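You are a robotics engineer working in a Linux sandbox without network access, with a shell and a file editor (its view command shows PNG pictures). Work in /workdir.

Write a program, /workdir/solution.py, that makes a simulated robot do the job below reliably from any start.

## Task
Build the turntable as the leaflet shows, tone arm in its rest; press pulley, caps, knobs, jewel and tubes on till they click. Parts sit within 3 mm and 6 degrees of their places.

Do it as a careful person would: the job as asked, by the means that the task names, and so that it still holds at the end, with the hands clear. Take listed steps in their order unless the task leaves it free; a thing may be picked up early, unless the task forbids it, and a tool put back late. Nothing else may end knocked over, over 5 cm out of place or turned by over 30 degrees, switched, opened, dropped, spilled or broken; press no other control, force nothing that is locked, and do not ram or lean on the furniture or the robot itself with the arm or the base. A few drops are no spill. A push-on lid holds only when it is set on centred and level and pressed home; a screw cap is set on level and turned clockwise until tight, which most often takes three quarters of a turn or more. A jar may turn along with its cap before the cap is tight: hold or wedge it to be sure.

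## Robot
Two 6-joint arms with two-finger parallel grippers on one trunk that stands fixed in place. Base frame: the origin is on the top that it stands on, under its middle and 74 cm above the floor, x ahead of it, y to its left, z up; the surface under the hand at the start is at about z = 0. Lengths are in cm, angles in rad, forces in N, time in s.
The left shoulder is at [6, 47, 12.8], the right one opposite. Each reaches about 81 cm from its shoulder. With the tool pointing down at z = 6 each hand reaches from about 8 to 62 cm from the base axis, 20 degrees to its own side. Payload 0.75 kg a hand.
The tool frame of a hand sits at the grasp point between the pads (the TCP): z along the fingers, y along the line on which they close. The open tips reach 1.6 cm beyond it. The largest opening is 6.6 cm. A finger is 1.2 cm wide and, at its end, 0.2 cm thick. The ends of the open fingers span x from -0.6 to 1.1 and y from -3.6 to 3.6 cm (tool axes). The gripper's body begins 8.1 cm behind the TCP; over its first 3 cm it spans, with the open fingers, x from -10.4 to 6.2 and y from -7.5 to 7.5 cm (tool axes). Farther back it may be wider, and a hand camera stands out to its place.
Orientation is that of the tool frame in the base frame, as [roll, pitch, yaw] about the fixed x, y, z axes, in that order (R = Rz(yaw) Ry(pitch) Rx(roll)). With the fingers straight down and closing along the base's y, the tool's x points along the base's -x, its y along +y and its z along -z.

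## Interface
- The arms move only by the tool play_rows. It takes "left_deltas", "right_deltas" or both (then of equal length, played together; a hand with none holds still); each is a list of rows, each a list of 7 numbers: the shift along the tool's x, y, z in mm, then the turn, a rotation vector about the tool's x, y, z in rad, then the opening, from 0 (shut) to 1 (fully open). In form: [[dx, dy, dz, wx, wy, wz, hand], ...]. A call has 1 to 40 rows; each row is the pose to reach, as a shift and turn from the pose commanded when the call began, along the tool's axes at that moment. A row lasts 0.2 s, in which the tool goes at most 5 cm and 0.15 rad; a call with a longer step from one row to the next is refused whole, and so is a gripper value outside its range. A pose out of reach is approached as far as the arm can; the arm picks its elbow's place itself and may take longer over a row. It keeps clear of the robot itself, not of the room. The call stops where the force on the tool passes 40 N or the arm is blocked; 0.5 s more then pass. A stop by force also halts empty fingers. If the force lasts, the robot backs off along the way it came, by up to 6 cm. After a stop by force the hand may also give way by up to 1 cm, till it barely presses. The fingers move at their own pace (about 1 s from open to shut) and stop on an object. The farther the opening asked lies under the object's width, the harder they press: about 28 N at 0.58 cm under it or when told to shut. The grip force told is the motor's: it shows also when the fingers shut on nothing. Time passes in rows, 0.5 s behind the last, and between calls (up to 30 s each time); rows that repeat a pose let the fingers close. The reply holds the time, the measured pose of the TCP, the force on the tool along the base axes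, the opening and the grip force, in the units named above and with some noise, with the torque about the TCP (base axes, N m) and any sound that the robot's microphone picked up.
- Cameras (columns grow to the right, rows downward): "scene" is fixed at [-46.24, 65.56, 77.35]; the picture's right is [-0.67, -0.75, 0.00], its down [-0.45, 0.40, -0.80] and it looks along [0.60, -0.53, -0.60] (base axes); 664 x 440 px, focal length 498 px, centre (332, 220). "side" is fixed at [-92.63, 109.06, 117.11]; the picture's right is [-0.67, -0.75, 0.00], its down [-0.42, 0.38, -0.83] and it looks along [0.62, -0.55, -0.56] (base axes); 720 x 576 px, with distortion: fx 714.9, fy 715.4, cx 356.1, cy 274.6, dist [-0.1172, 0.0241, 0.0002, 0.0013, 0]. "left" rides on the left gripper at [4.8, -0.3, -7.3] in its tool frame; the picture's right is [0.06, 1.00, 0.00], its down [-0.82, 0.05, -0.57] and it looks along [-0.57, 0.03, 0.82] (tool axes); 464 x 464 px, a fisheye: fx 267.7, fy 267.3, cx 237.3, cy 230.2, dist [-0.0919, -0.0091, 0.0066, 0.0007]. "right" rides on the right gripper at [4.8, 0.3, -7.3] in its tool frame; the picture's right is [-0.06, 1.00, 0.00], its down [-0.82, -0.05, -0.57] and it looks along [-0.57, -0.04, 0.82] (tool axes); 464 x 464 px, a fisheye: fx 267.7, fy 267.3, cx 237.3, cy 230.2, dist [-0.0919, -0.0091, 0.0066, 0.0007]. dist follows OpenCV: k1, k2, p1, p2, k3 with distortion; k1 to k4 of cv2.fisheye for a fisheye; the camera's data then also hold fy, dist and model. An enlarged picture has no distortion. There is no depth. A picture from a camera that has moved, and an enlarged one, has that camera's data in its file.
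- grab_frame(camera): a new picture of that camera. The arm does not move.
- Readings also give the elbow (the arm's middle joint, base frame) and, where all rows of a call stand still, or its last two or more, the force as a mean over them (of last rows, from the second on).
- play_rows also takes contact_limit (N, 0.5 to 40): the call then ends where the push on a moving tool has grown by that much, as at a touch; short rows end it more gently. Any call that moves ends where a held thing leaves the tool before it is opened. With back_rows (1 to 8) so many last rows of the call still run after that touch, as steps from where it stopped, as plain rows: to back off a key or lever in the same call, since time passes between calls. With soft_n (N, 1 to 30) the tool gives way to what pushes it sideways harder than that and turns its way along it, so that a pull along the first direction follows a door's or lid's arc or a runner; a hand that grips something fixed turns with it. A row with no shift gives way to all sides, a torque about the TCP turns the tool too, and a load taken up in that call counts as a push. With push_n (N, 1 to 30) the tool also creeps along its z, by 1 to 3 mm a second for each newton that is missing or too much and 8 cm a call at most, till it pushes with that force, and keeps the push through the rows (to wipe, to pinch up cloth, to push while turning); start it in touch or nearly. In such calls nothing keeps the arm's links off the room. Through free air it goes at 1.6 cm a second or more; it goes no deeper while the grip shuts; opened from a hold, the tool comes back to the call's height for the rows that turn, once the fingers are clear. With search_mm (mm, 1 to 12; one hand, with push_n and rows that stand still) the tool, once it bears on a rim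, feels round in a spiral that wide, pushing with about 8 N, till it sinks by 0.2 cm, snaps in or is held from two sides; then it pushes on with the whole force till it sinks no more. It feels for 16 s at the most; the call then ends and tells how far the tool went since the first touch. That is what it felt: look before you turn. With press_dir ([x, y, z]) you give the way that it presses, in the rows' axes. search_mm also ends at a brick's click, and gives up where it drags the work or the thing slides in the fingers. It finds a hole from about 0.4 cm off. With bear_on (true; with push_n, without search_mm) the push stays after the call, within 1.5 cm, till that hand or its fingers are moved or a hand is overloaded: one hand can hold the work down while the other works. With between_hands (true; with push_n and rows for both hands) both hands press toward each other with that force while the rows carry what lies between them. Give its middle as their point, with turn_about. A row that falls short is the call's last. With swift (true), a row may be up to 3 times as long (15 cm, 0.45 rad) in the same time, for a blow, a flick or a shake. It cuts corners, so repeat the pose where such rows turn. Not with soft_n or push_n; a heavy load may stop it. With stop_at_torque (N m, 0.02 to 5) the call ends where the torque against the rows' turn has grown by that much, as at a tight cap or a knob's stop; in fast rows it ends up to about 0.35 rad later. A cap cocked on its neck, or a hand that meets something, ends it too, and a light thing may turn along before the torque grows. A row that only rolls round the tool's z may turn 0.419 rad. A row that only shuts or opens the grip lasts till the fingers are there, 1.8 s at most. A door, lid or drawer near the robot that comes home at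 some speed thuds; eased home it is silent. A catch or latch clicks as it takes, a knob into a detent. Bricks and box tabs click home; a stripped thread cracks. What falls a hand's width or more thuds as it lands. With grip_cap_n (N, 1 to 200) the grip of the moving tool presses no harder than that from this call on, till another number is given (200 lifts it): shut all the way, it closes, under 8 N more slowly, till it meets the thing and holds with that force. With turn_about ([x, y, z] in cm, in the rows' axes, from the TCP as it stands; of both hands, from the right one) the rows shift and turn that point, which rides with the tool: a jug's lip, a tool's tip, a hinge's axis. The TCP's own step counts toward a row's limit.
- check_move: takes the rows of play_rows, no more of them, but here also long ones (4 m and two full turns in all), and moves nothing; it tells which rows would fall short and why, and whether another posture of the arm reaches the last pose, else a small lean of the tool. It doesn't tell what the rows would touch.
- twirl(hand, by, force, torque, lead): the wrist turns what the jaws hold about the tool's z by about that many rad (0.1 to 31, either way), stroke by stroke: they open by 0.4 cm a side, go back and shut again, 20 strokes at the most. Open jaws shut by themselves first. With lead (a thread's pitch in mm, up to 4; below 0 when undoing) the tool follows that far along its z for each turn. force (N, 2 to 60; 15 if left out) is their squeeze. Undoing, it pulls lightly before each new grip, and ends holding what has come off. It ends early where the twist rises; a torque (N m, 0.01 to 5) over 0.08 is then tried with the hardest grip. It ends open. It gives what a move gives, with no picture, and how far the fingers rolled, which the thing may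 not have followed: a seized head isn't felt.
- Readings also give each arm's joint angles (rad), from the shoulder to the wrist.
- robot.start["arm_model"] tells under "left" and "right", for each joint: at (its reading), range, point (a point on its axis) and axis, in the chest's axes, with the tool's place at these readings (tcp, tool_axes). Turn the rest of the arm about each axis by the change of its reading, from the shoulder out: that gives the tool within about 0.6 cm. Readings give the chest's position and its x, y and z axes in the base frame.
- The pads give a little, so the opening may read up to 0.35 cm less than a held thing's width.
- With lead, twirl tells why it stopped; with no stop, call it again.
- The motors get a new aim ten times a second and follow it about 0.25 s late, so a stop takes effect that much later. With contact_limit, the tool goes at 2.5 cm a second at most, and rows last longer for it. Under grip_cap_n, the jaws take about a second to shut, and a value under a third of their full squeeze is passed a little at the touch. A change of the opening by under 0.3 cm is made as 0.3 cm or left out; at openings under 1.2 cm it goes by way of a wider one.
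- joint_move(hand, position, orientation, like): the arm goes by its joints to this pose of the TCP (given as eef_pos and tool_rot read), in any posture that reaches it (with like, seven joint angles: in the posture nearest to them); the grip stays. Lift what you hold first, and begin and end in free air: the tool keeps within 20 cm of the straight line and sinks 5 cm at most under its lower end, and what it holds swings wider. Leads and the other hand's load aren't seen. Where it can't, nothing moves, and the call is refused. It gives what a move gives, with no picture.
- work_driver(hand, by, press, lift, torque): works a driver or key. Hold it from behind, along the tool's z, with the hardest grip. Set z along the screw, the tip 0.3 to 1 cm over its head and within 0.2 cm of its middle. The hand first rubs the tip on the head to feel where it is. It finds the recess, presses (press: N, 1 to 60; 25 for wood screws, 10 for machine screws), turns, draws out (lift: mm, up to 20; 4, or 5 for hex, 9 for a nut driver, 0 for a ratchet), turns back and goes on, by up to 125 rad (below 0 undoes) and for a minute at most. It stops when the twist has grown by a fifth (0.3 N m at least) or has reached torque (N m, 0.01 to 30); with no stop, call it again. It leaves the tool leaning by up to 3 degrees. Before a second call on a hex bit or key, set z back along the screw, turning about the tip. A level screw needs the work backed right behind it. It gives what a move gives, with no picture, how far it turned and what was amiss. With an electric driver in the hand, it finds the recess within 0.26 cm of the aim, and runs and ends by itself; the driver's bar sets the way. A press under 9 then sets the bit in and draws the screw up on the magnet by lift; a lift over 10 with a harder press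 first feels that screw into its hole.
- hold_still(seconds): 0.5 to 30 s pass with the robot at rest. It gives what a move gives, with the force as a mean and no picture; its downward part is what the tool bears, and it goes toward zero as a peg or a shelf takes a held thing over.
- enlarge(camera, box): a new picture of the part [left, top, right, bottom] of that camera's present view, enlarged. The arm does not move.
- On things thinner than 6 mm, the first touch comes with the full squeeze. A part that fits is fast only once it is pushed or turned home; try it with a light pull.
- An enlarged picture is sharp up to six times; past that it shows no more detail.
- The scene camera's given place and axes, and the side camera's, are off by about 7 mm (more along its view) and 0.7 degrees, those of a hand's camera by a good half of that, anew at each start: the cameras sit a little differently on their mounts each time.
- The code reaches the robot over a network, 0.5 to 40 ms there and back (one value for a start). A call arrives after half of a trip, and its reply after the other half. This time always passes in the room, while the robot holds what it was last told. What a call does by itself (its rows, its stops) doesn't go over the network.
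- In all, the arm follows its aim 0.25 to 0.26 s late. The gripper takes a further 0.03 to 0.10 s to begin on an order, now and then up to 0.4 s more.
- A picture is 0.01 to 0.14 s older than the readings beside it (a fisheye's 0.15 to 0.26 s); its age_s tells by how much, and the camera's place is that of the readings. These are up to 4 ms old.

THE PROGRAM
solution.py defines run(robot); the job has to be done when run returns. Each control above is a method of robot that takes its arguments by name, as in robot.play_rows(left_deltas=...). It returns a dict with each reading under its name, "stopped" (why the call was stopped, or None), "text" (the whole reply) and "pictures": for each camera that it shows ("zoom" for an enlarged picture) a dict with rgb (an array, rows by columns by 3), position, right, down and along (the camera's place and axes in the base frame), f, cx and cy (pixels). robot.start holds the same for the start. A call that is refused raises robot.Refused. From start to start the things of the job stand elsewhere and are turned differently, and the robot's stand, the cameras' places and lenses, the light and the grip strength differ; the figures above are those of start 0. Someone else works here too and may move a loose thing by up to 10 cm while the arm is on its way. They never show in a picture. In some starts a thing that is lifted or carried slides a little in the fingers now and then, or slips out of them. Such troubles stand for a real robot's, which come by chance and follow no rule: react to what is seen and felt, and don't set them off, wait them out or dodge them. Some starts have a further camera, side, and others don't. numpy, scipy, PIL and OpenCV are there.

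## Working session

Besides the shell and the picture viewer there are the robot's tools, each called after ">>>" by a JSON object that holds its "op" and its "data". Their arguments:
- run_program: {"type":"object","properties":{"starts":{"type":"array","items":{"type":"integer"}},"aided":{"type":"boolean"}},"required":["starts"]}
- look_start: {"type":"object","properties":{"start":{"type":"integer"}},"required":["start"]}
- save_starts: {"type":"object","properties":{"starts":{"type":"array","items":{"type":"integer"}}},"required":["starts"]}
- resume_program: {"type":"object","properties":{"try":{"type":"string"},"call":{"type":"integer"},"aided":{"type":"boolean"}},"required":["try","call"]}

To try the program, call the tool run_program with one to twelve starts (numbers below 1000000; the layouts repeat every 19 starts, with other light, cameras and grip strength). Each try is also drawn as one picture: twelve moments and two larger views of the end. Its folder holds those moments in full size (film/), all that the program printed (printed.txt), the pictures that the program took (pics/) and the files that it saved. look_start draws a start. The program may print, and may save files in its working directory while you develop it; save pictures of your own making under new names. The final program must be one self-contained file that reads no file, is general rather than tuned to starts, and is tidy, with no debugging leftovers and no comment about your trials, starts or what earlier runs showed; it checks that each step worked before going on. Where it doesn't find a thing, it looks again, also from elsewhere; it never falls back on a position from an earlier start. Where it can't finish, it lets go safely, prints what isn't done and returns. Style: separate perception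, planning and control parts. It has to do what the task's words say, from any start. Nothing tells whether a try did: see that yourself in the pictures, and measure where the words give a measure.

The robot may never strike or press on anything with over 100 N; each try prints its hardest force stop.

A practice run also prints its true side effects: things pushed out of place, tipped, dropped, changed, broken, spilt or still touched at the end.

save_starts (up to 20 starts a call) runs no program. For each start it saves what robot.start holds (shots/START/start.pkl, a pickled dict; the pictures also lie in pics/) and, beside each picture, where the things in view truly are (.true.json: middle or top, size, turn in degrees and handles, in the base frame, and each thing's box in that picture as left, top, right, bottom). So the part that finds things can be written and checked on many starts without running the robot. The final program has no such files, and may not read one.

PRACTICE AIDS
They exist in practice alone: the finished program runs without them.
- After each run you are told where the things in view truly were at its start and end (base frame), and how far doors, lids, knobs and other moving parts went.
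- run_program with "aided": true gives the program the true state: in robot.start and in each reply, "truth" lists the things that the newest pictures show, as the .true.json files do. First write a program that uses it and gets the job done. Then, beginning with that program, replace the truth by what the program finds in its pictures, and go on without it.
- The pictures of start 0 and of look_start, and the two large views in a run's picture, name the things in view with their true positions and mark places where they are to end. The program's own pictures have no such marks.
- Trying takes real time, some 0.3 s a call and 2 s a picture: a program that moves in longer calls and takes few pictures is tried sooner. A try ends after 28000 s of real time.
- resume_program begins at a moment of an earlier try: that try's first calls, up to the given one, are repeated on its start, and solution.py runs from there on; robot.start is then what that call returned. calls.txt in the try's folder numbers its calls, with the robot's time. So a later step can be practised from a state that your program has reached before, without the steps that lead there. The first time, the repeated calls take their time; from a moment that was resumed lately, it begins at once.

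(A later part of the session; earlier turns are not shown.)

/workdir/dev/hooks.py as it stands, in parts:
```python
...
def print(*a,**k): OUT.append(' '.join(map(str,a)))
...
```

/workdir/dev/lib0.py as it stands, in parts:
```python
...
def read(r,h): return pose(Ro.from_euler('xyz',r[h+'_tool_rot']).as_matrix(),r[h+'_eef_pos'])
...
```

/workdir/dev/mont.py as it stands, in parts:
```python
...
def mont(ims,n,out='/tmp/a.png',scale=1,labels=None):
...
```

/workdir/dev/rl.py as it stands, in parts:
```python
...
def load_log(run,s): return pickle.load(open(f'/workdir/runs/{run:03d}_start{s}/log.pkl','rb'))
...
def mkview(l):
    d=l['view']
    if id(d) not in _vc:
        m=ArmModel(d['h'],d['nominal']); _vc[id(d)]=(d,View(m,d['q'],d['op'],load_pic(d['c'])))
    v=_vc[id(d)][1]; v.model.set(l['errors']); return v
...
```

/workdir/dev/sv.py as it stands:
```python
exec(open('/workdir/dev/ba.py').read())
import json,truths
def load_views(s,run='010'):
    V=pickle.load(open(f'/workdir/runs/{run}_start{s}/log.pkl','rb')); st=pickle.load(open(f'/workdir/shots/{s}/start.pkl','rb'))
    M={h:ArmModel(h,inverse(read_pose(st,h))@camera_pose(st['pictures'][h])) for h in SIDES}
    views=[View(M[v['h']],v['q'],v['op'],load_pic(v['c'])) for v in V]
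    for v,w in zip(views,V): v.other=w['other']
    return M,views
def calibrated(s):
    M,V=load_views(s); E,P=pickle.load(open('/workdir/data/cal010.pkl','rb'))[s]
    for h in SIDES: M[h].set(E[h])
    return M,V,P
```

>>> {"op": "run_program", "data": {"starts": [3,5,7,2,9,10,11,12]}}

```text
start 3: the program ran to its end; ended at 1202 s after 585 calls; force stops 0; side effects: none; picture: runs/017_start3/film.png
truly, at the start (base frame, cm): turntable plinth middle [30.0, 13.2, 5.5], turned -88.0 degrees; motor middle [13.0, 11.6, 2.3], turned -114.0 degrees; idler wheel middle [8.5, 35.1, 0.5], turned -22.0 degrees; thrust bearing middle [13.9, 69.9, 0.6], turned 71.0 degrees; drive drum middle [10.0, 26.0, 1.3], turned -65.0 degrees; platter middle [32.1, 55.2, 1.9], turned 12.0 degrees; counterweight middle [28.1, -16.4, 0.7], turned -57.0 degrees; arm rest middle [36.4, -10.7, 2.9], turned -108.0 degrees; arm pillar middle [17.4, -35.7, 2.9], turned -147.0 degrees; capacitor middle [43.6, -11.9, 1.9], turned 98.0 degrees; tone arm middle [22.1, -7.5, 1.6], turned -93.0 degrees; motor pulley middle [34.5, -17.0, 0.7], turned 150.0 degrees; idler cap middle [54.2, -16.2, 0.6], turned 130.0 degrees; spindle cap middle [15.7, -27.4, 0.7], turned -48.0 degrees; lamp jewel middle [20.0, -22.0, 0.7], turned 141.0 degrees; plain knob middle [8.4, 4.4, 0.9], turned 167.0 degrees
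truly, at the end (base frame, cm): turntable plinth middle [30.0, 13.2, 5.5], turned -88.0 degrees; motor middle [30.0, 26.0, 4.5], turned -86.0 degrees; idler wheel middle [32.0, 24.4, 6.5], turned 50.0 degrees; thrust bearing middle [30.2, 20.2, 5.2], turned -60.0 degrees; drive drum middle [30.3, 20.2, 7.0], turned -63.0 degrees; platter middle [30.2, 20.2, 8.1], turned -50.0 degrees; counterweight middle [39.0, 7.3, 11.0], turned -99.0 degrees; arm rest middle [26.7, 6.9, 7.5], turned -88.0 degrees; arm pillar middle [35.7, 7.2, 7.5], turned 50.0 degrees; capacitor middle [38.9, 12.3, 6.5], turned 164.0 degrees; tone arm middle [30.2, 7.1, 10.1], turned -88.0 degrees; motor pulley middle [30.0, 26.0, 6.5], turned -154.0 degrees; idler cap middle [32.0, 24.4, 7.5], turned 16.0 degrees; spindle cap middle [30.3, 20.2, 10.8], turned -60.0 degrees; lamp jewel middle [21.1, 11.1, 5.5], turned 128.0 degrees; plain knob middle [21.2, 27.8, 5.7], turned 124.0 degrees
The turntable is built.

start 5: the program ran to its end; ended at 149 s after 79 calls; force stops 0; side effects: none; picture: runs/017_start5/film.png
truly, at the start (base frame, cm): turntable plinth middle [31.7, -4.7, 5.5], turned -160.0 degrees; motor middle [8.3, 34.5, 2.3], turned -125.0 degrees; idler wheel middle [27.0, 43.7, 0.5], turned -177.0 degrees; thrust bearing middle [15.7, 22.9, 0.6], turned -32.0 degrees; drive drum middle [42.2, 45.4, 1.3], turned 101.0 degrees; platter middle [34.7, 26.2, 1.9], turned -82.0 degrees; counterweight middle [33.5, -43.6, 0.7], turned -118.0 degrees; arm rest middle [26.4, -49.7, 2.9], turned 9.0 degrees; arm pillar middle [27.7, -56.2, 2.9], turned -79.0 degrees; capacitor middle [33.0, -32.3, 1.9], turned 84.0 degrees; tone arm middle [33.5, -23.8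, 1.6], turned -90.0 degrees; motor pulley middle [20.8, -43.2, 0.7], turned -142.0 degrees; idler cap middle [21.8, -54.8, 0.6], turned -118.0 degrees; spindle cap middle [31.3, -27.7, 0.7], turned -153.0 degrees; lamp jewel middle [40.8, -41.5, 0.7], turned 120.0 degrees; plain knob middle [45.7, -32.6, 0.9], turned -56.0 degrees
truly, at the end (base frame, cm): turntable plinth middle [31.7, -4.7, 5.5], turned -160.0 degrees; motor middle [8.3, 34.5, 2.3], turned -125.0 degrees; idler wheel middle [27.0, 43.7, 0.5], turned -177.0 degrees; thrust bearing middle [15.7, 22.9, 0.6], turned -32.0 degrees; drive drum middle [42.2, 45.4, 1.3], turned 101.0 degrees; platter middle [34.7, 26.2, 1.9], turned -82.0 degrees; counterweight middle [33.5, -43.6, 0.7], turned -118.0 degrees; arm rest middle [26.4, -49.7, 2.9], turned 9.0 degrees; arm pillar middle [27.7, -56.2, 2.9], turned -79.0 degrees; capacitor middle [33.0, -32.3, 1.9], turned 84.0 degrees; tone arm middle [33.5, -23.8, 1.6], turned -90.0 degrees; motor pulley middle [20.8, -43.2, 0.7], turned -142.0 degrees; idler cap middle [21.8, -54.8, 0.6], turned -118.0 degrees; spindle cap middle [31.3, -27.7, 0.7], turned -153.0 degrees; lamp jewel middle [40.8, -41.5, 0.7], turned 120.0 degrees; plain knob middle [45.7, -32.6, 0.9], turned -56.0 degrees
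Not fitted: motor, motor pulley, idler wheel, thrust bearing, drive drum, idler cap, lamp jewel, knob, knob, knob, capacitor, tube, tube, tube, platte

start 7: the program ran to its end; ended at 1159 s after 545 calls; force stops 0; side effects: none; picture: runs/017_start7/film.png
truly, at the start (base frame, cm): turntable plinth middle [32.0, 8.0, 5.5], turned -90.0 degrees; motor middle [21.1, 49.0, 2.3], turned -122.0 degrees; idler wheel middle [12.6, 26.1, 0.5], turned -95.0 degrees; thrust bearing middle [18.6, 40.3, 0.6], turned 65.0 degrees; drive drum middle [10.9, 18.4, 1.3], turned -74.0 degrees; platter middle [40.6, 44.0, 1.9], turned 41.0 degrees; counterweight middle [12.7, -26.4, 0.7], turned -100.0 degrees; arm rest middle [17.9, -3.0, 2.9], turned -141.0 degrees; arm pillar middle [24.4, -15.4, 2.9], turned -176.0 degrees; capacitor middle [55.7, -27.4, 1.9], turned -103.0 degrees; tone arm middle [45.8, 3.4, 1.6], turned -180.0 degrees; motor pulley middle [9.9, 12.3, 0.7], turned 38.0 degrees; idler cap middle [43.1, -30.7, 0.6], turned -44.0 degrees; spindle cap middle [10.6, -17.9, 0.7], turned -53.0 degrees; lamp jewel middle [15.8, -16.5, 0.7], turned -109.0 degrees; plain knob middle [33.2, -19.3, 0.9], turned 51.0 degrees
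truly, at the end (base frame, cm): turntable plinth middle [32.0, 7.9, 5.5], turned -90.0 degrees; motor middle [32.6, 20.7, 4.5], turned 163.0 degrees; idler wheel middle [34.5, 19.0, 6.5], turned -91.0 degrees; thrust bearing middle [32.6, 14.9, 5.2], turned 34.0 degrees; drive drum middle [32.5, 14.9, 7.0], turned -75.0 degrees; platter middle [32.5, 14.9, 8.1], turned 0.0 degrees; counterweight middle [40.9, 1.6, 11.0], turned 155.0 degrees; arm rest middle [28.5, 1.7, 7.5], turned -90.0 degrees; arm pillar middle [37.5, 1.7, 7.5], turned -172.0 degrees; capacitor middle [40.8, 6.7, 6.5], turned -12.0 degrees; tone arm middle [32.0, 1.8, 10.1], turned -91.0 degrees; motor pulley middle [32.6, 20.7, 6.5], turned 80.0 degrees; spindle cap middle [32.5, 14.9, 10.8], turned -19.0 degrees; lamp jewel middle [23.0, 6.2, 5.5], turned 144.0 degrees; plain knob middle [28.1, -5.9, 5.7], turned 66.0 degrees; plain knob middle [23.8, 22.9, 5.7], turned -3.0 degrees
The turntable is built.

start 2: the program ran to its end; ended at 1024 s after 493 calls; force stops 2, the hardest at 52 N; side effects: none; picture: runs/017_start2/film.png
truly, at the start (base frame, cm): turntable plinth middle [31.1, -3.8, 5.5], turned -91.0 degrees; motor middle [16.2, 38.2, 2.3], turned 115.0 degrees; idler wheel middle [30.5, 29.4, 0.5], turned 177.0 degrees; thrust bearing middle [17.0, 27.1, 0.6], turned 73.0 degrees; drive drum middle [29.9, 49.8, 1.3], turned -73.0 degrees; platter middle [44.4, 30.3, 1.9], turned -6.0 degrees; counterweight middle [13.4, -3.9, 0.7], turned -110.0 degrees; arm rest middle [33.7, -53.2, 2.9], turned -1.0 degrees; arm pillar middle [19.6, -28.1, 2.9], turned 175.0 degrees; capacitor middle [22.5, -34.9, 1.9], turned -19.0 degrees; tone arm middle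 [34.2, -24.4, 1.6], turned -91.0 degrees; motor pulley middle [31.7, -38.0, 0.7], turned -148.0 degrees; idler cap middle [36.3, -44.9, 0.6], turned -105.0 degrees; spindle cap middle [37.7, -40.7, 0.7], turned 90.0 degrees; lamp jewel middle [30.2, -46.5, 0.7], turned -111.0 degrees; plain knob middle [38.2, -31.0, 0.9], turned 41.0 degrees
truly, at the end (base frame, cm): turntable plinth middle [31.1, -3.8, 5.5], turned -91.0 degrees; motor middle [31.8, 9.0, 4.5], turned 98.0 degrees; idler wheel middle [33.7, 7.3, 6.5], turned 131.0 degrees; thrust bearing middle [31.7, 3.2, 5.2], turned 58.0 degrees; drive drum middle [31.6, 3.2, 7.1], turned -150.0 degrees; platter middle [44.4, 30.3, 1.9], turned -6.0 degrees; counterweight middle [13.4, -3.9, 0.7], turned -110.0 degrees; arm rest middle [33.7, -53.2, 2.9], turned -1.0 degrees; arm pillar middle [19.6, -28.1, 2.9], turned 175.0 degrees; capacitor middle [39.9, -5.1, 6.5], turned -6.0 degrees; tone arm middle [34.2, -24.4, 1.6], turned -91.0 degrees; motor pulley middle [31.8, 9.0, 6.5], turned 47.0 degrees; idler cap middle [33.7, 7.3, 7.5], turned -60.0 degrees; spindle cap middle [37.7, -40.7, 0.7], turned 90.0 degrees; lamp jewel middle [22.0, -5.4, 5.5], turned -22.0 degrees; plain knob middle [23.0, 11.2, 5.7], turned 86.0 degrees
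Not fitted: tube, platter, spindle cap, arm rest, arm pillar, tone arm, counterweight

start 9: the program ran to its end; ended at 914 s after 453 calls; force stops 12, the hardest at 50 N; side effects: none; picture: runs/017_start9/film.png
truly, at the start (base frame, cm): turntable plinth middle [25.0, 12.6, 5.5], turned 4.0 degrees; motor middle [16.8, 39.0, 2.3], turned 169.0 degrees; idler wheel middle [15.3, 29.4, 0.5], turned 91.0 degrees; thrust bearing middle [27.5, 46.7, 0.6], turned -12.0 degrees; drive drum middle [20.3, 55.6, 1.3], turned -80.0 degrees; platter middle [43.3, 46.8, 1.9], turned -120.0 degrees; counterweight middle [32.8, -12.1, 0.7], turned -49.0 degrees; arm rest middle [47.0, -32.6, 2.9], turned 75.0 degrees; arm pillar middle [19.0, -10.9, 2.9], turned 36.0 degrees; capacitor middle [23.7, -46.1, 1.9], turned 169.0 degrees; tone arm middle [25.3, -33.4, 1.6], turned 142.0 degrees; motor pulley middle [43.8, -27.1, 0.7], turned 23.0 degrees; idler cap middle [49.5, -41.3, 0.6], turned -133.0 degrees; spindle cap middle [48.4, 4.1, 0.7], turned -44.0 degrees; lamp jewel middle [39.7, -29.9, 0.7], turned -178.0 degrees; plain knob middle [13.1, -5.0, 0.9], turned -157.0 degrees
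truly, at the end (base frame, cm): turntable plinth middle [25.0, 12.6, 5.5], turned 4.0 degrees; motor middle [12.1, 12.2, 4.5], turned 114.0 degrees; idler wheel middle [13.7, 14.3, 6.5], turned -10.0 degrees; thrust bearing middle [18.0, 12.6, 5.2], turned -67.0 degrees; drive drum middle [18.0, 12.7, 7.1], turned -166.0 degrees; platter middle [43.3, 46.8, 1.9], turned -120.0 degrees; counterweight middle [32.8, -12.1, 0.7], turned -49.0 degrees; arm rest middle [47.0, -32.6, 2.9], turned 75.0 degrees; arm pillar middle [19.0, -10.9, 2.9], turned 36.0 degrees; capacitor middle [23.7, -46.1, 1.9], turned 169.0 degrees; tone arm middle [25.3, -33.4, 1.6], turned 142.0 degrees; motor pulley middle [12.1, 12.2, 6.5], turned 54.0 degrees; idler cap middle [13.7, 14.3, 7.5], turned -91.0 degrees; spindle cap middle [48.4, 4.1, 0.7], turned -44.0 degrees; lamp jewel middle [39.7, -29.9, 0.7], turned -178.0 degrees; plain knob middle [13.1, -5.0, 0.9], turned -157.0 degrees
Not fitted: idler cap, lamp jewel, knob, knob, knob, capacitor, tube, tube, tube, platter, spindle cap, arm rest, arm pillar, tone arm, counterweight

start 10: the program ran to its end; ended at 1048 s after 500 calls; force stops 0; side effects: none; picture: runs/017_start10/film.png
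truly, at the start (base frame, cm): turntable plinth middle [35.0, 9.7, 5.5], turned -91.0 degrees; motor middle [11.8, 17.0, 2.3], turned -18.0 degrees; idler wheel middle [32.6, 51.1, 0.5], turned -177.0 degrees; thrust bearing middle [41.5, 52.7, 0.6], turned -170.0 degrees; drive drum middle [6.2, 29.0, 1.3], turned 7.0 degrees; platter middle [37.4, 38.4, 1.9], turned 93.0 degrees; counterweight middle [11.6, -28.4, 0.7], turned 28.0 degrees; arm rest middle [20.1, 3.9, 2.9], turned -165.0 degrees; arm pillar middle [20.5, -41.4, 2.9], turned 140.0 degrees; capacitor middle [24.8, -31.2, 1.9], turned -32.0 degrees; tone arm middle [52.5, -19.2, 1.6], turned 36.0 degrees; motor pulley middle [33.3, -16.6, 0.7], turned -76.0 degrees; idler cap middle [14.6, -6.6, 0.6], turned 40.0 degrees; spindle cap middle [19.3, -1.5, 0.7], turned 114.0 degrees; lamp jewel middle [41.9, -27.0, 0.7], turned -130.0 degrees; plain knob middle [33.5, -10.9, 0.9], turned 91.0 degrees
truly, at the end (base frame, cm): turntable plinth middle [35.0, 9.6, 5.5], turned -91.0 degrees; motor middle [35.7, 22.4, 4.5], turned -4.0 degrees; idler wheel middle [37.7, 20.7, 6.5], turned 91.0 degrees; thrust bearing middle [35.7, 16.6, 5.2], turned 99.0 degrees; drive drum middle [35.6, 16.6, 7.1], turned 21.0 degrees; platter middle [37.4, 38.4, 1.9], turned 93.0 degrees; counterweight middle [11.6, -28.4, 0.7], turned 28.0 degrees; arm rest middle [20.1, 3.9, 2.9], turned -165.0 degrees; arm pillar middle [20.5, -41.4, 2.9], turned 140.0 degrees; capacitor middle [43.8, 8.3, 6.5], turned 71.0 degrees; tone arm middle [52.5, -19.2, 1.6], turned 36.0 degrees; motor pulley middle [35.7, 22.4, 6.5], turned -92.0 degrees; idler cap middle [37.6, 20.7, 7.5], turned 22.0 degrees; spindle cap middle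 [19.3, -1.5, 0.7], turned 114.0 degrees; lamp jewel middle [26.0, 8.0, 5.5], turned -71.0 degrees; plain knob middle [26.6, -4.0, 5.7], turned 90.0 degrees
Not fitted: tube, tube, platter, spindle cap, arm rest, arm pillar, tone arm, counterweight

start 11: the program ran to its end; ended at 1116 s after 584 calls; force stops 0; side effects: none; picture: runs/017_start11/film.png
truly, at the start (base frame, cm): turntable plinth middle [33.9, 8.2, 5.5], turned -96.0 degrees; motor middle [29.7, 44.0, 2.3], turned -75.0 degrees; idler wheel middle [5.2, 25.9, 0.5], turned 177.0 degrees; thrust bearing middle [30.1, 61.6, 0.6], turned -163.0 degrees; drive drum middle [16.0, 23.1, 1.3], turned -11.0 degrees; platter middle [45.5, 43.0, 1.9], turned 70.0 degrees; counterweight middle [40.8, -33.1, 0.7], turned -73.0 degrees; arm rest middle [13.7, -15.3, 2.9], turned -127.0 degrees; arm pillar middle [27.6, -24.1, 2.9], turned -119.0 degrees; capacitor middle [10.1, -10.9, 1.9], turned 73.0 degrees; tone arm middle [34.0, -14.0, 1.6], turned -94.0 degrees; motor pulley middle [9.0, -20.1, 0.7], turned -55.0 degrees; idler cap middle [48.1, -19.8, 0.6], turned -132.0 degrees; spindle cap middle [41.8, -19.8, 0.7], turned -116.0 degrees; lamp jewel middle [9.6, -25.2, 0.7], turned -22.0 degrees; plain knob middle [8.3, -5.3, 0.9], turned 94.0 degrees
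truly, at the end (base frame, cm): turntable plinth middle [33.9, 8.1, 5.5], turned -96.0 degrees; motor middle [35.8, 20.8, 4.5], turned -141.0 degrees; idler wheel middle [37.5, 18.9, 6.5], turned -174.0 degrees; drive drum middle [35.1, 15.1, 7.0], turned -32.0 degrees; platter middle [35.1, 15.1, 8.1], turned 20.0 degrees; counterweight middle [42.0, 1.0, 11.0], turned -81.0 degrees; arm rest middle [29.7, 2.3, 7.5], turned -96.0 degrees; arm pillar middle [38.7, 1.4, 7.5], turned -109.0 degrees; capacitor middle [42.5, 6.0, 6.5], turned 113.0 degrees; tone arm middle [33.2, 2.0, 10.1], turned -96.0 degrees; motor pulley middle [35.8, 20.8, 6.5], turned -58.0 degrees; idler cap middle [37.5, 18.9, 7.5], turned -180.0 degrees; spindle cap middle [35.1, 15.0, 10.8], turned -45.0 degrees; lamp jewel middle [24.7, 7.3, 5.5], turned -104.0 degrees; plain knob middle [27.2, 23.9, 5.7], turned 70.0 degrees; plain knob middle [24.2, -4.7, 5.7], turned -111.0 degrees
The turntable is built.

start 12: the program ran to its end; ended at 1119 s after 541 calls; force stops 0; side effects: none; picture: runs/017_start12/film.png
truly, at the start (base frame, cm): turntable plinth middle [32.8, 10.2, 5.5], turned -91.0 degrees; motor middle [12.3, 24.0, 2.3], turned 99.0 degrees; idler wheel middle [17.1, 32.8, 0.5], turned 1.0 degrees; thrust bearing middle [25.1, 42.3, 0.6], turned -21.0 degrees; drive drum middle [38.7, 53.8, 1.3], turned 55.0 degrees; platter middle [38.0, 38.5, 1.9], turned -90.0 degrees; counterweight middle [17.2, 3.8, 0.7], turned 102.0 degrees; arm rest middle [43.1, -21.1, 2.9], turned -168.0 degrees; arm pillar middle [25.3, -19.6, 2.9], turned 131.0 degrees; capacitor middle [24.2, -45.7, 1.9], turned -151.0 degrees; tone arm middle [47.3, 12.9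, 1.6], turned 180.0 degrees; motor pulley middle [49.2, -1.6, 0.7], turned -137.0 degrees; idler cap middle [16.2, -31.4, 0.6], turned -47.0 degrees; spindle cap middle [40.0, -29.7, 0.7], turned -177.0 degrees; lamp jewel middle [15.4, -10.9, 0.7], turned -164.0 degrees; plain knob middle [32.4, -42.2, 0.9], turned -14.0 degrees
truly, at the end (base frame, cm): turntable plinth middle [32.8, 10.2, 5.5], turned -91.0 degrees; motor middle [33.5, 23.0, 4.5], turned 114.0 degrees; idler wheel middle [35.4, 21.3, 6.5], turned -30.0 degrees; thrust bearing middle [33.5, 17.2, 5.2], turned -83.0 degrees; drive drum middle [33.4, 17.2, 7.1], turned -36.0 degrees; platter middle [38.0, 38.5, 1.9], turned -90.0 degrees; counterweight middle [17.2, 3.8, 0.7], turned 102.0 degrees; arm rest middle [43.1, -21.1, 2.9], turned -168.0 degrees; arm pillar middle [25.3, -19.6, 2.9], turned 131.0 degrees; capacitor middle [41.6, 8.9, 6.5], turned -47.0 degrees; tone arm middle [47.3, 12.9, 1.6], turned 180.0 degrees; motor pulley middle [33.5, 23.0, 6.5], turned -122.0 degrees; idler cap middle [35.5, 21.3, 7.5], turned -19.0 degrees; spindle cap middle [40.0, -29.7, 0.7], turned -177.0 degrees; lamp jewel middle [23.8, 8.6, 5.5], turned -161.0 degrees; plain knob middle [28.8, -3.5, 5.7], turned 31.0 degrees
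Not fitted: tube, tube, platter, spindle cap, arm rest, arm pillar, tone arm, counterweight
```

```bash
cd /workdir && for s in 5 2 10 12; do echo "== $s"; tail -22 runs/017_start$s/dev.txt | cut -c1-420; done
```

```text
== 5
 search survey 20 -> [] calls 56
0 motor call 58
Stopped: the motor cannot be reached.
Not fitted: motor, motor pulley, idler wheel, thrust bearing, drive drum, idler cap, lamp jewel, knob, knob, knob, capacitor, tube, tube, tube, platter, spindle cap, arm rest, arm pillar, tone arm, counterweight
== 2
 press 1,2,2 (2,-13,-12)  0,0,1 (-36,-48,-93)  1,0,-1 (-36,-54,-98)  
tube: no click; trying again
 poke Poke(side='right', hold=None, tilt=0)
 press 1,2,1 (1,-8,-15)  0,0,1 (-13,-23,-78)  2,1,0 (-13,-28,-79)  
tube: no click; trying again
 poke Poke(side='right', hold=None, tilt=-12)
 press 0,1,3 (-1,0,1)  0,1,3 (-7,-10,-47)  0,1,3 (-10,-15,-151)  1,1,0 (-17,-21,-148)  
tube: no click; trying again
 poke Poke(side='right', hold=None, tilt=12)
 press 1,0,4 (-2,4,1)  0,1,2 (-28,-22,-59)  0,0,2 (-49,-63,-181)  1,1,0 (-48,-71,-184)  
tube: no click; trying again
 poke Poke(side='right', hold=None, tilt=-30)
 press 2,1,3 (5,-2,12)  1,0,3 (-42,43,-60)  2,2,2 (-80,70,-213)  2,3,0 (-78,64,-209)  
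tube: no click; trying again
 poke Poke(side='right', hold=None, tilt=30)
 press 1,0,3 (1,9,11)  0,1,2 (-39,-33,-71)  1,-1,0 (-34,-42,-71)  
tube: no click; trying again
 poke Poke(side='right', hold=None, tilt=-20)
 press 0,0,2 (-4,2,-8)  0,1,3 (8,8,-62)  0,-2,-1 (3,1,-59)  
tube: no click; trying again
Stopped: the tube could not be fitted.
Not fitted: tube, platter, spindle cap, arm rest, arm pillar, tone arm, counterweight
== 10
 press 2,-3,2 (5,4,-4)  1,0,3 (-50,15,-127)  -5,8,-2 (-52,20,-132)  
tube: no click; trying again
 poke Poke(side='right', hold=None, tilt=0)
 press 3,3,2 (-10,-11,-43)  1,1,3 (-23,-23,-146)  6,7,0 (-21,-21,-150)  
tube: no click; trying again
 poke Poke(side='right', hold=None, tilt=12)
 press 2,1,3 (-2,-3,-2)  0,1,2 (-33,-33,-113)  2,1,0 (-34,-34,-117)  
tube: no click; trying again
 poke Poke(side='left', hold=None, tilt=30)
 press 2,0,3 (6,-1,5)  0,2,1 (-20,68,-155)  2,-4,1 (-13,64,-153)  
tube: no click; trying again
 poke Poke(side='right', hold=None, tilt=30)
 press 1,1,3 (2,5,13)  0,1,2 (-16,-57,-89)  0,0,-1 (-9,-57,-91)  
tube: no click; trying again
 poke Poke(side='right', hold=None, tilt=-12)
 press 3,2,2 (-4,-5,-9)  0,1,2 (23,-59,-113)  1,2,0 (23,-61,-120)  
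tube: no click; trying again
 poke Poke(side='right', hold=None, tilt=-30)
 press -2,-2,1 (-8,-11,-11)  1,0,4 (-109,14,-145)  -2,-4,-2 (-111,9,-146)  
tube: no click; trying again
Stopped: the tube could not be fitted.
Not fitted: tube, tube, platter, spindle cap, arm rest, arm pillar, tone arm, counterweight
== 12
 press 2,-2,3 (13,3,34)  -3,4,0 (2,81,-90)  4,-5,0 (0,83,-103)  
tube: no click; trying again
 poke Poke(side='left', hold=None, tilt=12)
 press 10,-14,1 (8,6,-14)  8,-12,2 (-13,34,-90)  1,-1,0 (-12,36,-92)  
tube: no click; trying again
 poke Poke(side='right', hold=None, tilt=0)
 press 8,13,1 (-1,-2,-16)  0,1,2 (-11,-19,-110)  3,4,0 (-7,-15,-112)  
tube: no click; trying again
 poke Poke(side='left', hold=None, tilt=-12)
 press 6,-7,0 (-4,2,-2)  5,-8,1 (-39,10,-43)  4,-6,3 (-75,34,-142)  -6,9,-2 (-80,51,-136)  
tube: no click; trying again
 poke Poke(side='right', hold=None, tilt=12)
 press 0,0,2 (-2,4,5)  -1,-1,1 (-21,-41,-101)  0,-1,-1 (-22,-44,-123)  
tube: no click; trying again
 poke Poke(side='left', hold=None, tilt=30)
 press 1,-1,3 (0,-2,14)  0,0,3 (-3,57,-106)  -6,7,-1 (-11,70,-115)  
tube: no click; trying again
 poke Poke(side='right', hold=None, tilt=-12)
 press 1,1,2 (-3,2,12)  0,1,2 (27,-52,-75)  0,0,0 (31,-50,-83)  
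tube: no click; trying again
Stopped: the tube could not be fitted.
Not fitted: tube, tube, platter, spindle cap, arm rest, arm pillar, tone arm, counterweight
```

```bash
cd /workdir && for s in 9; do echo "== $s"; tail -55 runs/017_start$s/dev.txt | cut -c1-420; done
```

```text
== 9
 press 1,0,5 (3,-2,11)  0,-2,8 (2,-1,10)  0,-1,10 (1,2,10)  0,-3,17 (1,3,9)  0,-4,23 (0,5,8)  1,-7,28 (-1,5,9)  0,-5,30 (-1,7,8)  1,-4,35 (-2,9,7)  0,-4,39 (-3,11,7)  0,0,2 (-2,8,8)  
idler cap: no click; trying again
 poke Poke(side='left', hold=None, tilt=-20)
   jump left 276 [-0.13, -0.55, -0.59, 0.1, 0.04, -0.24]
   ! 287 press_home stopped in row 2 (left hand): the force on the tool passed its limit at 42 N (the readings None
 press 0,-2,6 (3,-4,16)  0,-3,12 (3,-6,14)  1,1,18 (3,-8,13)  0,2,25 (3,-9,12)  1,2,32 (2,-10,12)  0,3,37 (2,-10,11)  0,0,4 (2,-6,14)  
idler cap: no click; trying again
 poke Poke(side='left', hold=None, tilt=20)
   jump left 289 [-0.09, -0.73, -0.56, -0.05, 0.09, 0.07]
   ! 303 press_home stopped in row 2 (left hand): the force on the tool passed its limit at 50 N (the readings None
 press 1,0,4 (7,-6,14)  0,-2,5 (5,-4,12)  0,-3,12 (5,-1,11)  1,-4,18 (5,0,10)  1,-7,18 (3,3,10)  1,-9,25 (4,5,9)  2,-9,31 (2,6,9)  1,-11,32 (2,9,9)  0,-9,36 (1,11,8)  0,0,2 (2,10,12)  
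idler cap: no click; trying again
 poke Poke(side='right', hold=None, tilt=20)
   jump left 305 [-0.07, -0.63, -0.68, -0.12, 0.23, -0.09]
   ! 322 press_home stopped in row 2 (right hand): the force on the tool passed its limit at 40 N (the reading None
 press 0,5,9 (10,14,25)  -1,-1,11 (9,10,25)  0,6,15 (10,8,25)  0,10,21 (9,3,26)  0,-2,18 (10,-1,26)  1,7,25 (10,-4,25)  0,-6,24 (11,-9,26)  1,8,2 (31,-8,25)  
idler cap: no click; trying again
 poke Poke(side='left', hold=None, tilt=0)
   jump right 324 [0.02, -0.33, -0.64, -0.32, 0.01, -0.12]
   ! 342 press_home stopped in row 2 (left hand): the force on the tool passed its limit at 40 N (the readings None
 press -1,3,7 (-5,13,7)  0,1,15 (-6,12,8)  1,2,19 (-6,10,8)  0,3,24 (-6,9,8)  1,0,30 (-8,6,10)  0,1,32 (-8,5,10)  1,2,33 (-9,5,10)  2,0,37 (-9,4,10)  0,0,2 (-7,4,10)  
idler cap: no click; trying again
 poke Poke(side='left', hold=None, tilt=-12)
   jump left 344 [-0.07, -0.71, -0.46, -0.04, -0.15, -0.1]
   ! 360 press_home stopped in row 2 (left hand): the force on the tool passed its limit at 40 N (the readings None
 press -2,1,5 (6,-4,15)  0,0,10 (7,-7,14)  0,-2,18 (6,-6,14)  0,0,23 (6,-6,13)  1,-1,27 (6,-8,12)  1,1,32 (4,-11,14)  0,1,36 (4,-11,14)  0,0,4 (3,-9,16)  
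idler cap: no click; trying again
 poke Poke(side='left', hold=None, tilt=12)
   jump left 362 [0.02, -0.6, -0.76, -0.13, 0.41, -0.09]
   ! 377 press_home stopped in row 2 (left hand): the force on the tool passed its limit at 45 N (the readings None
 press 0,-2,8 (9,0,10)  0,-1,11 (9,0,10)  0,-1,16 (9,1,9)  1,-4,20 (9,2,9)  1,-4,22 (8,4,10)  1,-6,29 (8,4,9)  1,-6,31 (7,8,9)  0,-7,35 (7,9,9)  1,-6,37 (6,11,9)  0,0,1 (6,9,11)  
idler cap: no click; trying again
 poke Poke(side='left', hold=None, tilt=-30)
   jump left 379 [-0.09, -0.54, -0.7, 0.46, 0.04, -0.24]
   ! 393 press_home stopped in row 2 (left hand): the force on the tool passed its limit at 40 N (the readings None
 press 0,-2,5 (0,4,22)  1,0,12 (0,2,20)  1,2,20 (-1,1,18)  1,6,24 (-1,1,17)  1,3,33 (-2,0,16)  0,0,3 (0,4,19)  
idler cap: no click; trying again
 poke Poke(side='right', hold=None, tilt=-20)
   jump left 395 [-0.08, -0.85, -0.49, -0.04, 0.33, 0.42]
   ! 414 press_home stopped in row 2 (right hand): the force on the tool passed its limit at 45 N (the reading None
 press -1,9,9 (-7,18,26)  0,-6,6 (-6,12,24)  0,0,11 (-6,8,24)  1,-1,15 (-7,-1,24)  2,14,24 (-6,-3,24)  2,1,24 (-5,-5,25)  3,13,32 (-8,-6,23)  3,8,33 (-7,-9,23)  1,8,3 (-8,-1,22)  
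idler cap: no click; trying again
 poke Poke(side='right', hold=None, tilt=30)
   jump right 416 [0.07, 0.06, 0.13, -0.1, -0.68, -0.02]
   ! 432 press_home stopped in row 2 (right hand): the force on the tool passed its limit at 47 N (the reading None
 press 1,5,8 (3,8,24)  0,0,10 (4,6,24)  2,4,13 (4,-3,23)  2,14,19 (4,-7,22)  2,11,23 (6,-9,23)  2,13,26 (8,-10,23)  1,6,29 (6,-26,20)  2,13,35 (6,-28,20)  0,2,3 (2,-21,21)  
idler cap: no click; trying again
 poke Poke(side='left', hold=None, tilt=30)
   jump right 434 [0.05, -1.13, -0.02, 0.22, -0.57, -0.16]
   ! 449 press_home stopped in row 2 (left hand): the force on the tool passed its limit at 43 N (the readings None
 press 0,0,4 (6,0,16)  1,-2,7 (3,5,13)  3,-4,11 (5,13,13)  1,-7,15 (-1,19,11)  1,-6,20 (-3,23,9)  3,-8,23 (-3,25,9)  5,-13,23 (-3,28,8)  5,-13,26 (-3,29,8)  3,-6,36 (-20,73,-15)  1,0,0 (-18,78,-17)  
idler cap: no click; trying again
Stopped: the idler cap could not be fitted.
   jump left 451 [-0.17, -0.45, -0.77, 0.77, 0.19, -0.47]
Not fitted: idler cap, lamp jewel, knob, knob, knob, capacitor, tube, tube, tube, platter, spindle cap, arm rest, arm pillar, tone arm, counterweight
```

```bash
cd /workdir && for s in 2 10 12; do echo "== $s"; grep -n -A32 "^11 tube" runs/017_start$s/dev.txt | cut -c1-380; done
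```

```text
== 2
81:11 tube call 299
82- move  right 0 -50 ly seat [54.93, -47.04, 1.1] cost 3.58 cpu 19
83- hover 0.68 [55.02, -46.83, 1.1]
84- held 0.43 [-0.1, -0.02, -0.04] [0.0, 0.0, 0.0]
85- down [-0.0, -0.02, 0.99] [0.35] [-0.04, 0.0]
86- press 1,0,2 (-4,0,35)  -5,6,20 (7,-10,-8) snap 0,0,-3 (10,-9,-9)  CLICK
87- after 0.38 [0.01, 0.01, -0.02] [-0.0, 1.0, -0.0]
88-12 tube call 315
89- move  right 0 90 ly relay [47.36, -8.55, 1.08] cost 4.72 cpu 18
90- hover 0.6 [47.34, -8.51, 1.11]
91- held 0.5 [-0.04, -0.0, -0.08] [0.0, 1.0, 0.0]
92- move  right 0 50 ly seat [44.03, -55.02, 1.09] cost 3.59 cpu 13
93- hover 0.63 [43.9, -55.01, 1.09]
94- held 0.54 [0.01, -0.01, -0.02] [0.0, 1.0, -0.0]
95- down [0.0, -0.05, 1.06] [0.44] [0.09, 0.02]
96-   ! 342 press_home stopped in row 2 (right hand): the force on the tool passed its limit at 52 N (the reading None
97- press 0,0,5 (9,2,44)  9,7,10 (-16,-9,6)  8,5,19 (-22,-11,4)  7,5,27 (-31,-11,-6)  11,5,30 (-38,-12,-13)  10,6,36 (-39,-13,-14)  0,1,0 (-39,-5,-8)  
98- after 0.46 [0.0, -0.0, 0.15] [0.0, 0.0, -0.0]
99- poke Poke(side='right', hold=None, tilt=0)
100-   jump right 346 [0.05, -0.72, -0.75, -0.14, 0.22, -0.29]
101- press 3,3,9 (3,11,30)  4,3,12 (2,10,29)  1,2,15 (12,4,29)  2,2,20 (11,5,29)  2,4,25 (4,5,19) snap -2,-1,0 (4,6,19)  CLICK
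102-13 tube call 361
103- move  right 0 -90 ly relay [48.33, -1.06, 1.09] cost 5.86 cpu 12
104- hover 0.62 [48.4, -1.02, 1.09]
105- held 0.46 [-0.03, -0.01, -0.03] [-0.0, 1.0, -0.0]
106- move  right 0 -50 ly seat [11.96, 6.11, 1.1] cost 3.57 cpu 1
107- hover 0.6 [12.19, 6.32, 1.12]
108- move  right 0 -50 ly seat [12.19, 6.32, 1.12] cost 3.57 cpu 1
109- hover 0.61 [12.22, 6.29, 1.1]
110- held 0.7 [0.26, -0.01, 0.33] [-0.0, 13.0, -0.0]
111- down [-0.01, 0.03, 1.09] [0.32] [0.04, 0.03]
112-   ! 388 press_home stopped in row 2 (right hand): the force on the tool passed its limit at 48 N (the reading None
113- press 0,0,4 (4,3,32)  8,2,18 (6,-3,25)  13,3,24 (3,-2,18)  16,5,28 (-1,0,6)  0,-1,0 (0,2,4)  
== 10
90:11 tube call 330
91- move  right 0 50 ly seat [43.98, -36.46, 1.09] cost 3.58 cpu 18
92- hover 0.58 [44.19, -36.07, 1.08]
93- held 0.46 [0.01, -0.0, 0.08] [0.0, 0.0, -0.0]
94- down [0.11, 0.09, 1.36] [0.18] [-0.0, 0.01]
95- press 1,1,3 (0,1,18)  1,4,14 (0,-27,12)  3,9,14 (2,-29,2) snap 0,0,-3 (0,-30,6)  CLICK
96- after 0.44 [0.01, -0.0, 0.01] [0.0, 1.0, 0.0]
97-12 tube call 352
98- move  right 0 -50 ly seat [13.66, -16.72, 1.08] cost 3.77 cpu 20
99- hover 0.58 [13.69, -16.76, 1.09]
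100- held 0.84 [0.07, -0.01, 0.58] [-0.0, 14.0, -0.0]
101- down [0.04, -0.03, 1.23] [0.28] [-0.05, 0.1]
102- press 0,1,4 (-5,10,28)  4,4,13 (-8,8,18)  4,4,17 (-11,10,17)  4,4,19 (-14,12,16)  9,7,23 (-17,12,14)  10,11,26 (-33,1,-2)  11,11,29 (-50,-4,-6)  -1,-2,-1 (-55,-3,-3)  
103- after 0.87 [-0.01, -0.02, -0.07] [2.0, -1.0, 0.0]
104- poke Poke(side='right', hold=None, tilt=0)
105- press 1,2,2 (6,0,9)  1,2,2 (-7,-13,-83)  -6,-7,-3 (-17,-22,-80)  
106-tube: no click; trying again
107- poke Poke(side='right', hold=None, tilt=12)
108- press 1,1,3 (-3,-2,0)  0,0,2 (-19,-36,-103)  4,6,1 (-22,-34,-102)  
109-tube: no click; trying again
110- poke Poke(side='right', hold=None, tilt=-12)
111- press 0,0,2 (1,-3,18)  0,0,2 (27,-49,-69)  -1,-1,-1 (16,-61,-79)  
112-tube: no click; trying again
113- poke Poke(side='right', hold=None, tilt=20)
114- press -1,-2,0 (-5,-15,-12)  1,1,3 (-32,-48,-99)  1,1,0 (-38,-51,-103)  
115-tube: no click; trying again
116- poke Poke(side='right', hold=None, tilt=-20)
117- press 1,2,3 (1,-2,19)  0,1,2 (39,-58,-83)  4,4,0 (42,-56,-83)  
118-tube: no click; trying again
119- poke Poke(side='left', hold=None, tilt=20)
120- press 2,-2,3 (7,0,0)  -1,3,0 (-13,35,-135)  0,0,0 (-10,34,-132)  
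121-tube: no click; trying again
122- poke Poke(side='left', hold=None, tilt=-20)
== 12
96:11 tube call 381
97- move  right 0 50 ly seat [17.15, -24.47, 1.09] cost 3.57 cpu 16
98- hover 0.56 [17.28, -24.55, 1.06]
99- held 0.53 [0.01, -0.02, 0.02] [-0.0, 0.0, 0.0]
100- down [-0.06, -0.02, 0.97] [0.28] [0.04, -0.06]
101- press 0,1,2 (4,-6,28)  8,7,12 (0,-10,3) snap 1,0,0 (-4,-3,2)  CLICK
102- after 0.25 [0.0, -0.0, 0.07] [0.0, 0.0, 0.0]
103-12 tube call 398
104- move  right 0 -58 ly seat [37.78, -14.72, 1.08] cost 3.78 cpu 15
105- hover 0.51 [37.88, -14.82, 1.07]
106- held 0.47 [-0.26, -0.03, 0.77] [-0.0, 12.0, -0.0]
107- down [-0.0, 0.0, 1.07] [0.15] [-0.0, -0.07]
108- press 0,0,2 (0,-7,15)  2,6,9 (2,-26,-8)  1,6,20 (4,-27,-7)  6,9,22 (6,-27,-7)  6,9,26 (7,-35,-9)  4,8,30 (7,-49,-18)  5,8,34 (5,-53,-20)  1,0,0 (4,-50,-23)  
109- after 0.61 [-0.01, -0.01, -0.09] [1.0, -1.0, 0.0]
110- poke Poke(side='right', hold=None, tilt=0)
111- press 0,1,2 (-2,-6,-11)  -1,-1,1 (-13,-18,-111)  3,4,1 (-8,-14,-113)  
112-tube: no click; trying again
113- poke Poke(side='right', hold=None, tilt=12)
114- press -1,0,2 (-4,-4,-14)  0,0,2 (-22,-33,-127)  -4,-7,-1 (-26,-41,-126)  
115-tube: no click; trying again
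116- poke Poke(side='right', hold=None, tilt=-12)
117- press 1,1,2 (5,-4,-35)  0,1,2 (26,-60,-168)  -2,-2,-1 (16,-69,-171)  
118-tube: no click; trying again
119- poke Poke(side='left', hold=None, tilt=20)
120- press -4,5,0 (3,11,-25)  1,0,2 (-18,29,-128)  -5,7,-3 (-19,39,-124)  
121-tube: no click; trying again
122- poke Poke(side='right', hold=None, tilt=20)
123- press 0,0,2 (5,-1,3)  0,1,2 (-24,-41,-100)  -1,-1,0 (-22,-41,-101)  
124-tube: no click; trying again
125- poke Poke(side='right', hold=None, tilt=-20)
126- press -4,-2,0 (-5,-7,-2)  0,2,2 (38,-72,-121)  2,0,0 (36,-74,-126)  
127-tube: no click; trying again
128- poke Poke(side='left', hold=None, tilt=-20)
```

```bash
cd /workdir && grep -A16 "^5 idler cap" runs/017_start9/dev.txt | cut -c1-480; ls runs/017_start9 runs/017_start9/film; cat dev/calls.py dev/rl.py dev/aim.py
```

```text
5 idler cap call 205
 move  right 0 20 up seat [49.74, -40.62, 0.52] cost 2.33 cpu 5
 hover 0.67 [50.26, -40.51, 0.53]
 held 0.42 [-0.05, -0.03, -0.04] [-0.0, -0.0, 0.0]
 down [0.07, -0.0, 1.04] [0.37] [0.03, 0.08]
 press 0,1,3 (3,8,37)  0,-6,4 (6,7,18)  1,9,12 (6,8,-14)  2,5,16 (8,6,-21)  0,0,0 (8,11,-24)  
 after 0.59 [0.0, 0.0, 0.08] [0.0, 0.0, -0.0]
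 poke Poke(side='left', hold=None, tilt=0)
 press 0,-1,3 (2,-6,10)  0,0,8 (1,-5,10)  1,-1,15 (1,-5,10)  0,-1,19 (1,-5,10)  1,0,23 (1,-5,10)  0,0,25 (1,-5,10)  1,-4,34 (1,-6,10)  0,0,34 (1,-6,10)  0,0,35 (2,-7,10)  1,-1,39 (2,-7,10)  -1,1,0 (2,-7,10)  
idler cap: no click; trying again
 poke Poke(side='left', hold=None, tilt=-12)
   ! 258 press_home stopped in row 2 (left hand): the force on the tool passed its limit at 42 N (the readings None
 press -1,0,4 (-1,-1,18)  1,-1,9 (0,-3,17)  1,1,14 (0,-4,15)  1,0,22 (0,-4,14)  0,0,26 (-1,-5,14)  1,0,32 (-2,-5,15)  1,1,37 (0,-10,14)  -1,0,0 (-10,-17,15)  
idler cap: no click; trying again
 poke Poke(side='left', hold=None, tilt=12)
   jump left 260 [-0.08, -0.6, -0.76, -0.0, 0.22, -0.18]
   ! 274 press_home stopped in row 2 (left hand): the force on the tool passed its limit at 45 N (the readings None
runs/017_start9:
calls.pkl
calls.txt
dev.txt
film
film.png
log.pkl
pics
printed.txt
solution.py

runs/017_start9/film:
00_0s.png
01_38s.png
02_79s.png
03_128s.png
04_163s.png
05_218s.png
06_301s.png
07_378s.png
08_472s.png
09_616s.png
10_760s.png
11_914s.png
exec(open('/workdir/dev/rl.py').read())
np.set_printoptions(precision=2,suppress=True,linewidth=200)
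run,s,a,b=map(int,sys.argv[1:5]); C=pickle.load(open(f'/workdir/runs/{run:03d}_start{s}/calls.pkl','rb')); L=load_log(run,s)
E={l['view']['h']:l['errors'] for l in L if 'view' in l}
for i,c in enumerate(C,1):
    if a<=i<=b and 'read' in c and c['aim'] is not None and (len(sys.argv)<6 or c['side']==sys.argv[5]):
        T=tool_pose(c['side'],c['read']+E[c['side']][:6]); aim=c.get('aim2',c['aim'])
        print(i,c['side'][0],(c['phase'] or '')[:7].ljust(7),'lag',np.degrees(aim-c['read']),'q',np.degrees(c['read']).round(1),'p',T[:3,3],'F',np.round(c['F']).astype(int),c['op'],c['heard'] or '','STOP' if c['stopped'] else '')
exec(open('/workdir/dev/sv.py').read())
KN={k.name:k for k in KINDS}
def load_log(run,s): return pickle.load(open(f'/workdir/runs/{run:03d}_start{s}/log.pkl','rb'))
def mkworld(d):
    W=World(); W.plinth=d['plinth']; W.stand=Block(d['stand']); W.table=d['table']; W.loose=[Part(KN[n],p) for n,p in d['loose']]; W.filled=[STEPS[i] for i in d['filled']]; return W
_vc={}
def mkview(l):
    d=l['view']
    if id(d) not in _vc:
        m=ArmModel(d['h'],d['nominal']); _vc[id(d)]=(d,View(m,d['q'],d['op'],load_pic(d['c'])))
    v=_vc[id(d)][1]; v.model.set(l['errors']); return v
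def scenery(v,W,without=None):
    o=SIDES[v.side=='left']; return W.furniture()+BASE_PLATES+W.things(without)+whole_arm(o,parking(o))+arm_links(v.side,v.model.true_joints(v.read))[:2]
def mkclose(l):
    v=mkview(l); W=mkworld(l['world']); return Closeup(v,load_pic(l['zoom']),scenery(v,W)),W
def tdist(s,name,c):
    L=[np.array(t['centre'])-c for t in truths.load(s%19) if name in t['name']]
    return min(L,key=np.linalg.norm) if L else None
exec(open('/workdir/dev/rl.py').read())
def aimview(l,crop=110,s=2):
    v=mkview(l); W=mkworld(l['world']); seat=STEPS[l['step']]; load=Part(KN[l['load'][0]],l['load'][1])
    held,f=sight_held(v,load); load.pose=held
    screens=[v.hand,(load.solids,inverse(v.model.camera))]
    P,fit=sight_seat(v,W.turntable(),W.plinth,seat,screens)
    way=Approach(P@seat.pose,load,v.camera@inverse(v.model.camera)); 
    print(l['n'],'held',round(f.support,2),held[:3,3].round(2),'seat',round(fit.support,2),fit.count,((P@seat.pose)[:3,3]-(W.plinth@seat.pose)[:3,3]).round(2),np.degrees(difference(P,W.plinth)[3:]).round(1),'tool',way.tool(0)[:3,3].round(2),'sd',np.sqrt(np.diag(np.linalg.inv(fit.information+firmness(20,40))))[:3].round(3))
    im=cv2.resize(v.picture.rgb[...,::-1].astype(np.uint8),None,fx=s,fy=s,interpolation=cv2.INTER_CUBIC)
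    for so,T,sc,col in((W.turntable(),inverse(v.camera)@P,screens,(255,255,0)),(load.kind.solids,inverse(v.model.camera)@held,[v.hand],(255,0,255))):
        for u in v.picture.project(apply(T,edges_in(v.picture,so,T,sc,pitch=3,most=3000)[0])):
            x,y=np.round((u+.5)*s-.5).astype(int); im[y,x]=col
    return im
if __name__=='__main__' and len(sys.argv)>3:
    ims=[aimview(l) for l in load_log(int(sys.argv[1]),int(sys.argv[2])) if l['what']=='look' and l['step']==int(sys.argv[3]) and l['phase']=='insert']
    mont([ims[0],ims[-1]][:len(ims)],2,scale=.75)
```

```bash
cd /workdir && cat dev/sv.py | head -40; python3 - <<'E'
exec(open('/workdir/dev/rl.py').read())
ims=[]
for s,st in ((10,12),(12,12),(2,13)):
    L=[l for l in load_log(17,s) if l['what']=='look' and l['step']==st]
    print([(l['n'],l['phase']) for l in L])
    ins=[l for l in L if l['phase']=='insert']; pk=[l for l in L if l['phase']=='pick']; po=[l for l in L if l['phase']=='poke']
    for l in (pk[-1],ins[0],ins[-1],po[0]): ims.append(mkview(l).picture.rgb[...,::-1].astype(np.uint8))
mont(ims,4,scale=1)
E
```

```text
exec(open('/workdir/dev/ba.py').read())
import json,truths
def load_views(s,run='010'):
    V=pickle.load(open(f'/workdir/runs/{run}_start{s}/log.pkl','rb')); st=pickle.load(open(f'/workdir/shots/{s}/start.pkl','rb'))
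    M={h:ArmModel(h,inverse(read_pose(st,h))@camera_pose(st['pictures'][h])) for h in SIDES}
    views=[View(M[v['h']],v['q'],v['op'],load_pic(v['c'])) for v in V]
    for v,w in zip(views,V): v.other=w['other']
    return M,views
def calibrated(s):
    M,V=load_views(s); E,P=pickle.load(open('/workdir/data/cal010.pkl','rb'))[s]
    for h in SIDES: M[h].set(E[h])
    return M,V,P
[(354, 'pick'), (362, 'insert'), (375, 'insert'), (377, 'poke'), (384, 'poke'), (394, 'poke'), (403, 'poke'), (412, 'poke'), (420, 'poke'), (431, 'poke'), (441, 'poke'), (452, 'poke'), (460, 'poke'), (472, 'poke'), (481, 'poke'), (490, 'poke')]
[(400, 'pick'), (405, 'insert'), (418, 'insert'), (420, 'poke'), (427, 'poke'), (435, 'poke'), (447, 'poke'), (459, 'poke'), (470, 'poke'), (478, 'poke'), (487, 'poke'), (499, 'poke'), (507, 'poke'), (516, 'poke'), (524, 'poke'), (532, 'poke')]
[(363, 'pick'), (368, 'put_down'), (374, 'pick'), (376, 'pick'), (381, 'insert'), (391, 'insert'), (395, 'check_fitted'), (398, 'poke'), (406, 'poke'), (414, 'poke'), (421, 'poke'), (430, 'poke'), (441, 'poke'), (448, 'poke'), (456, 'poke'), (464, 'poke'), (475, 'poke'), (485, 'poke')]
```

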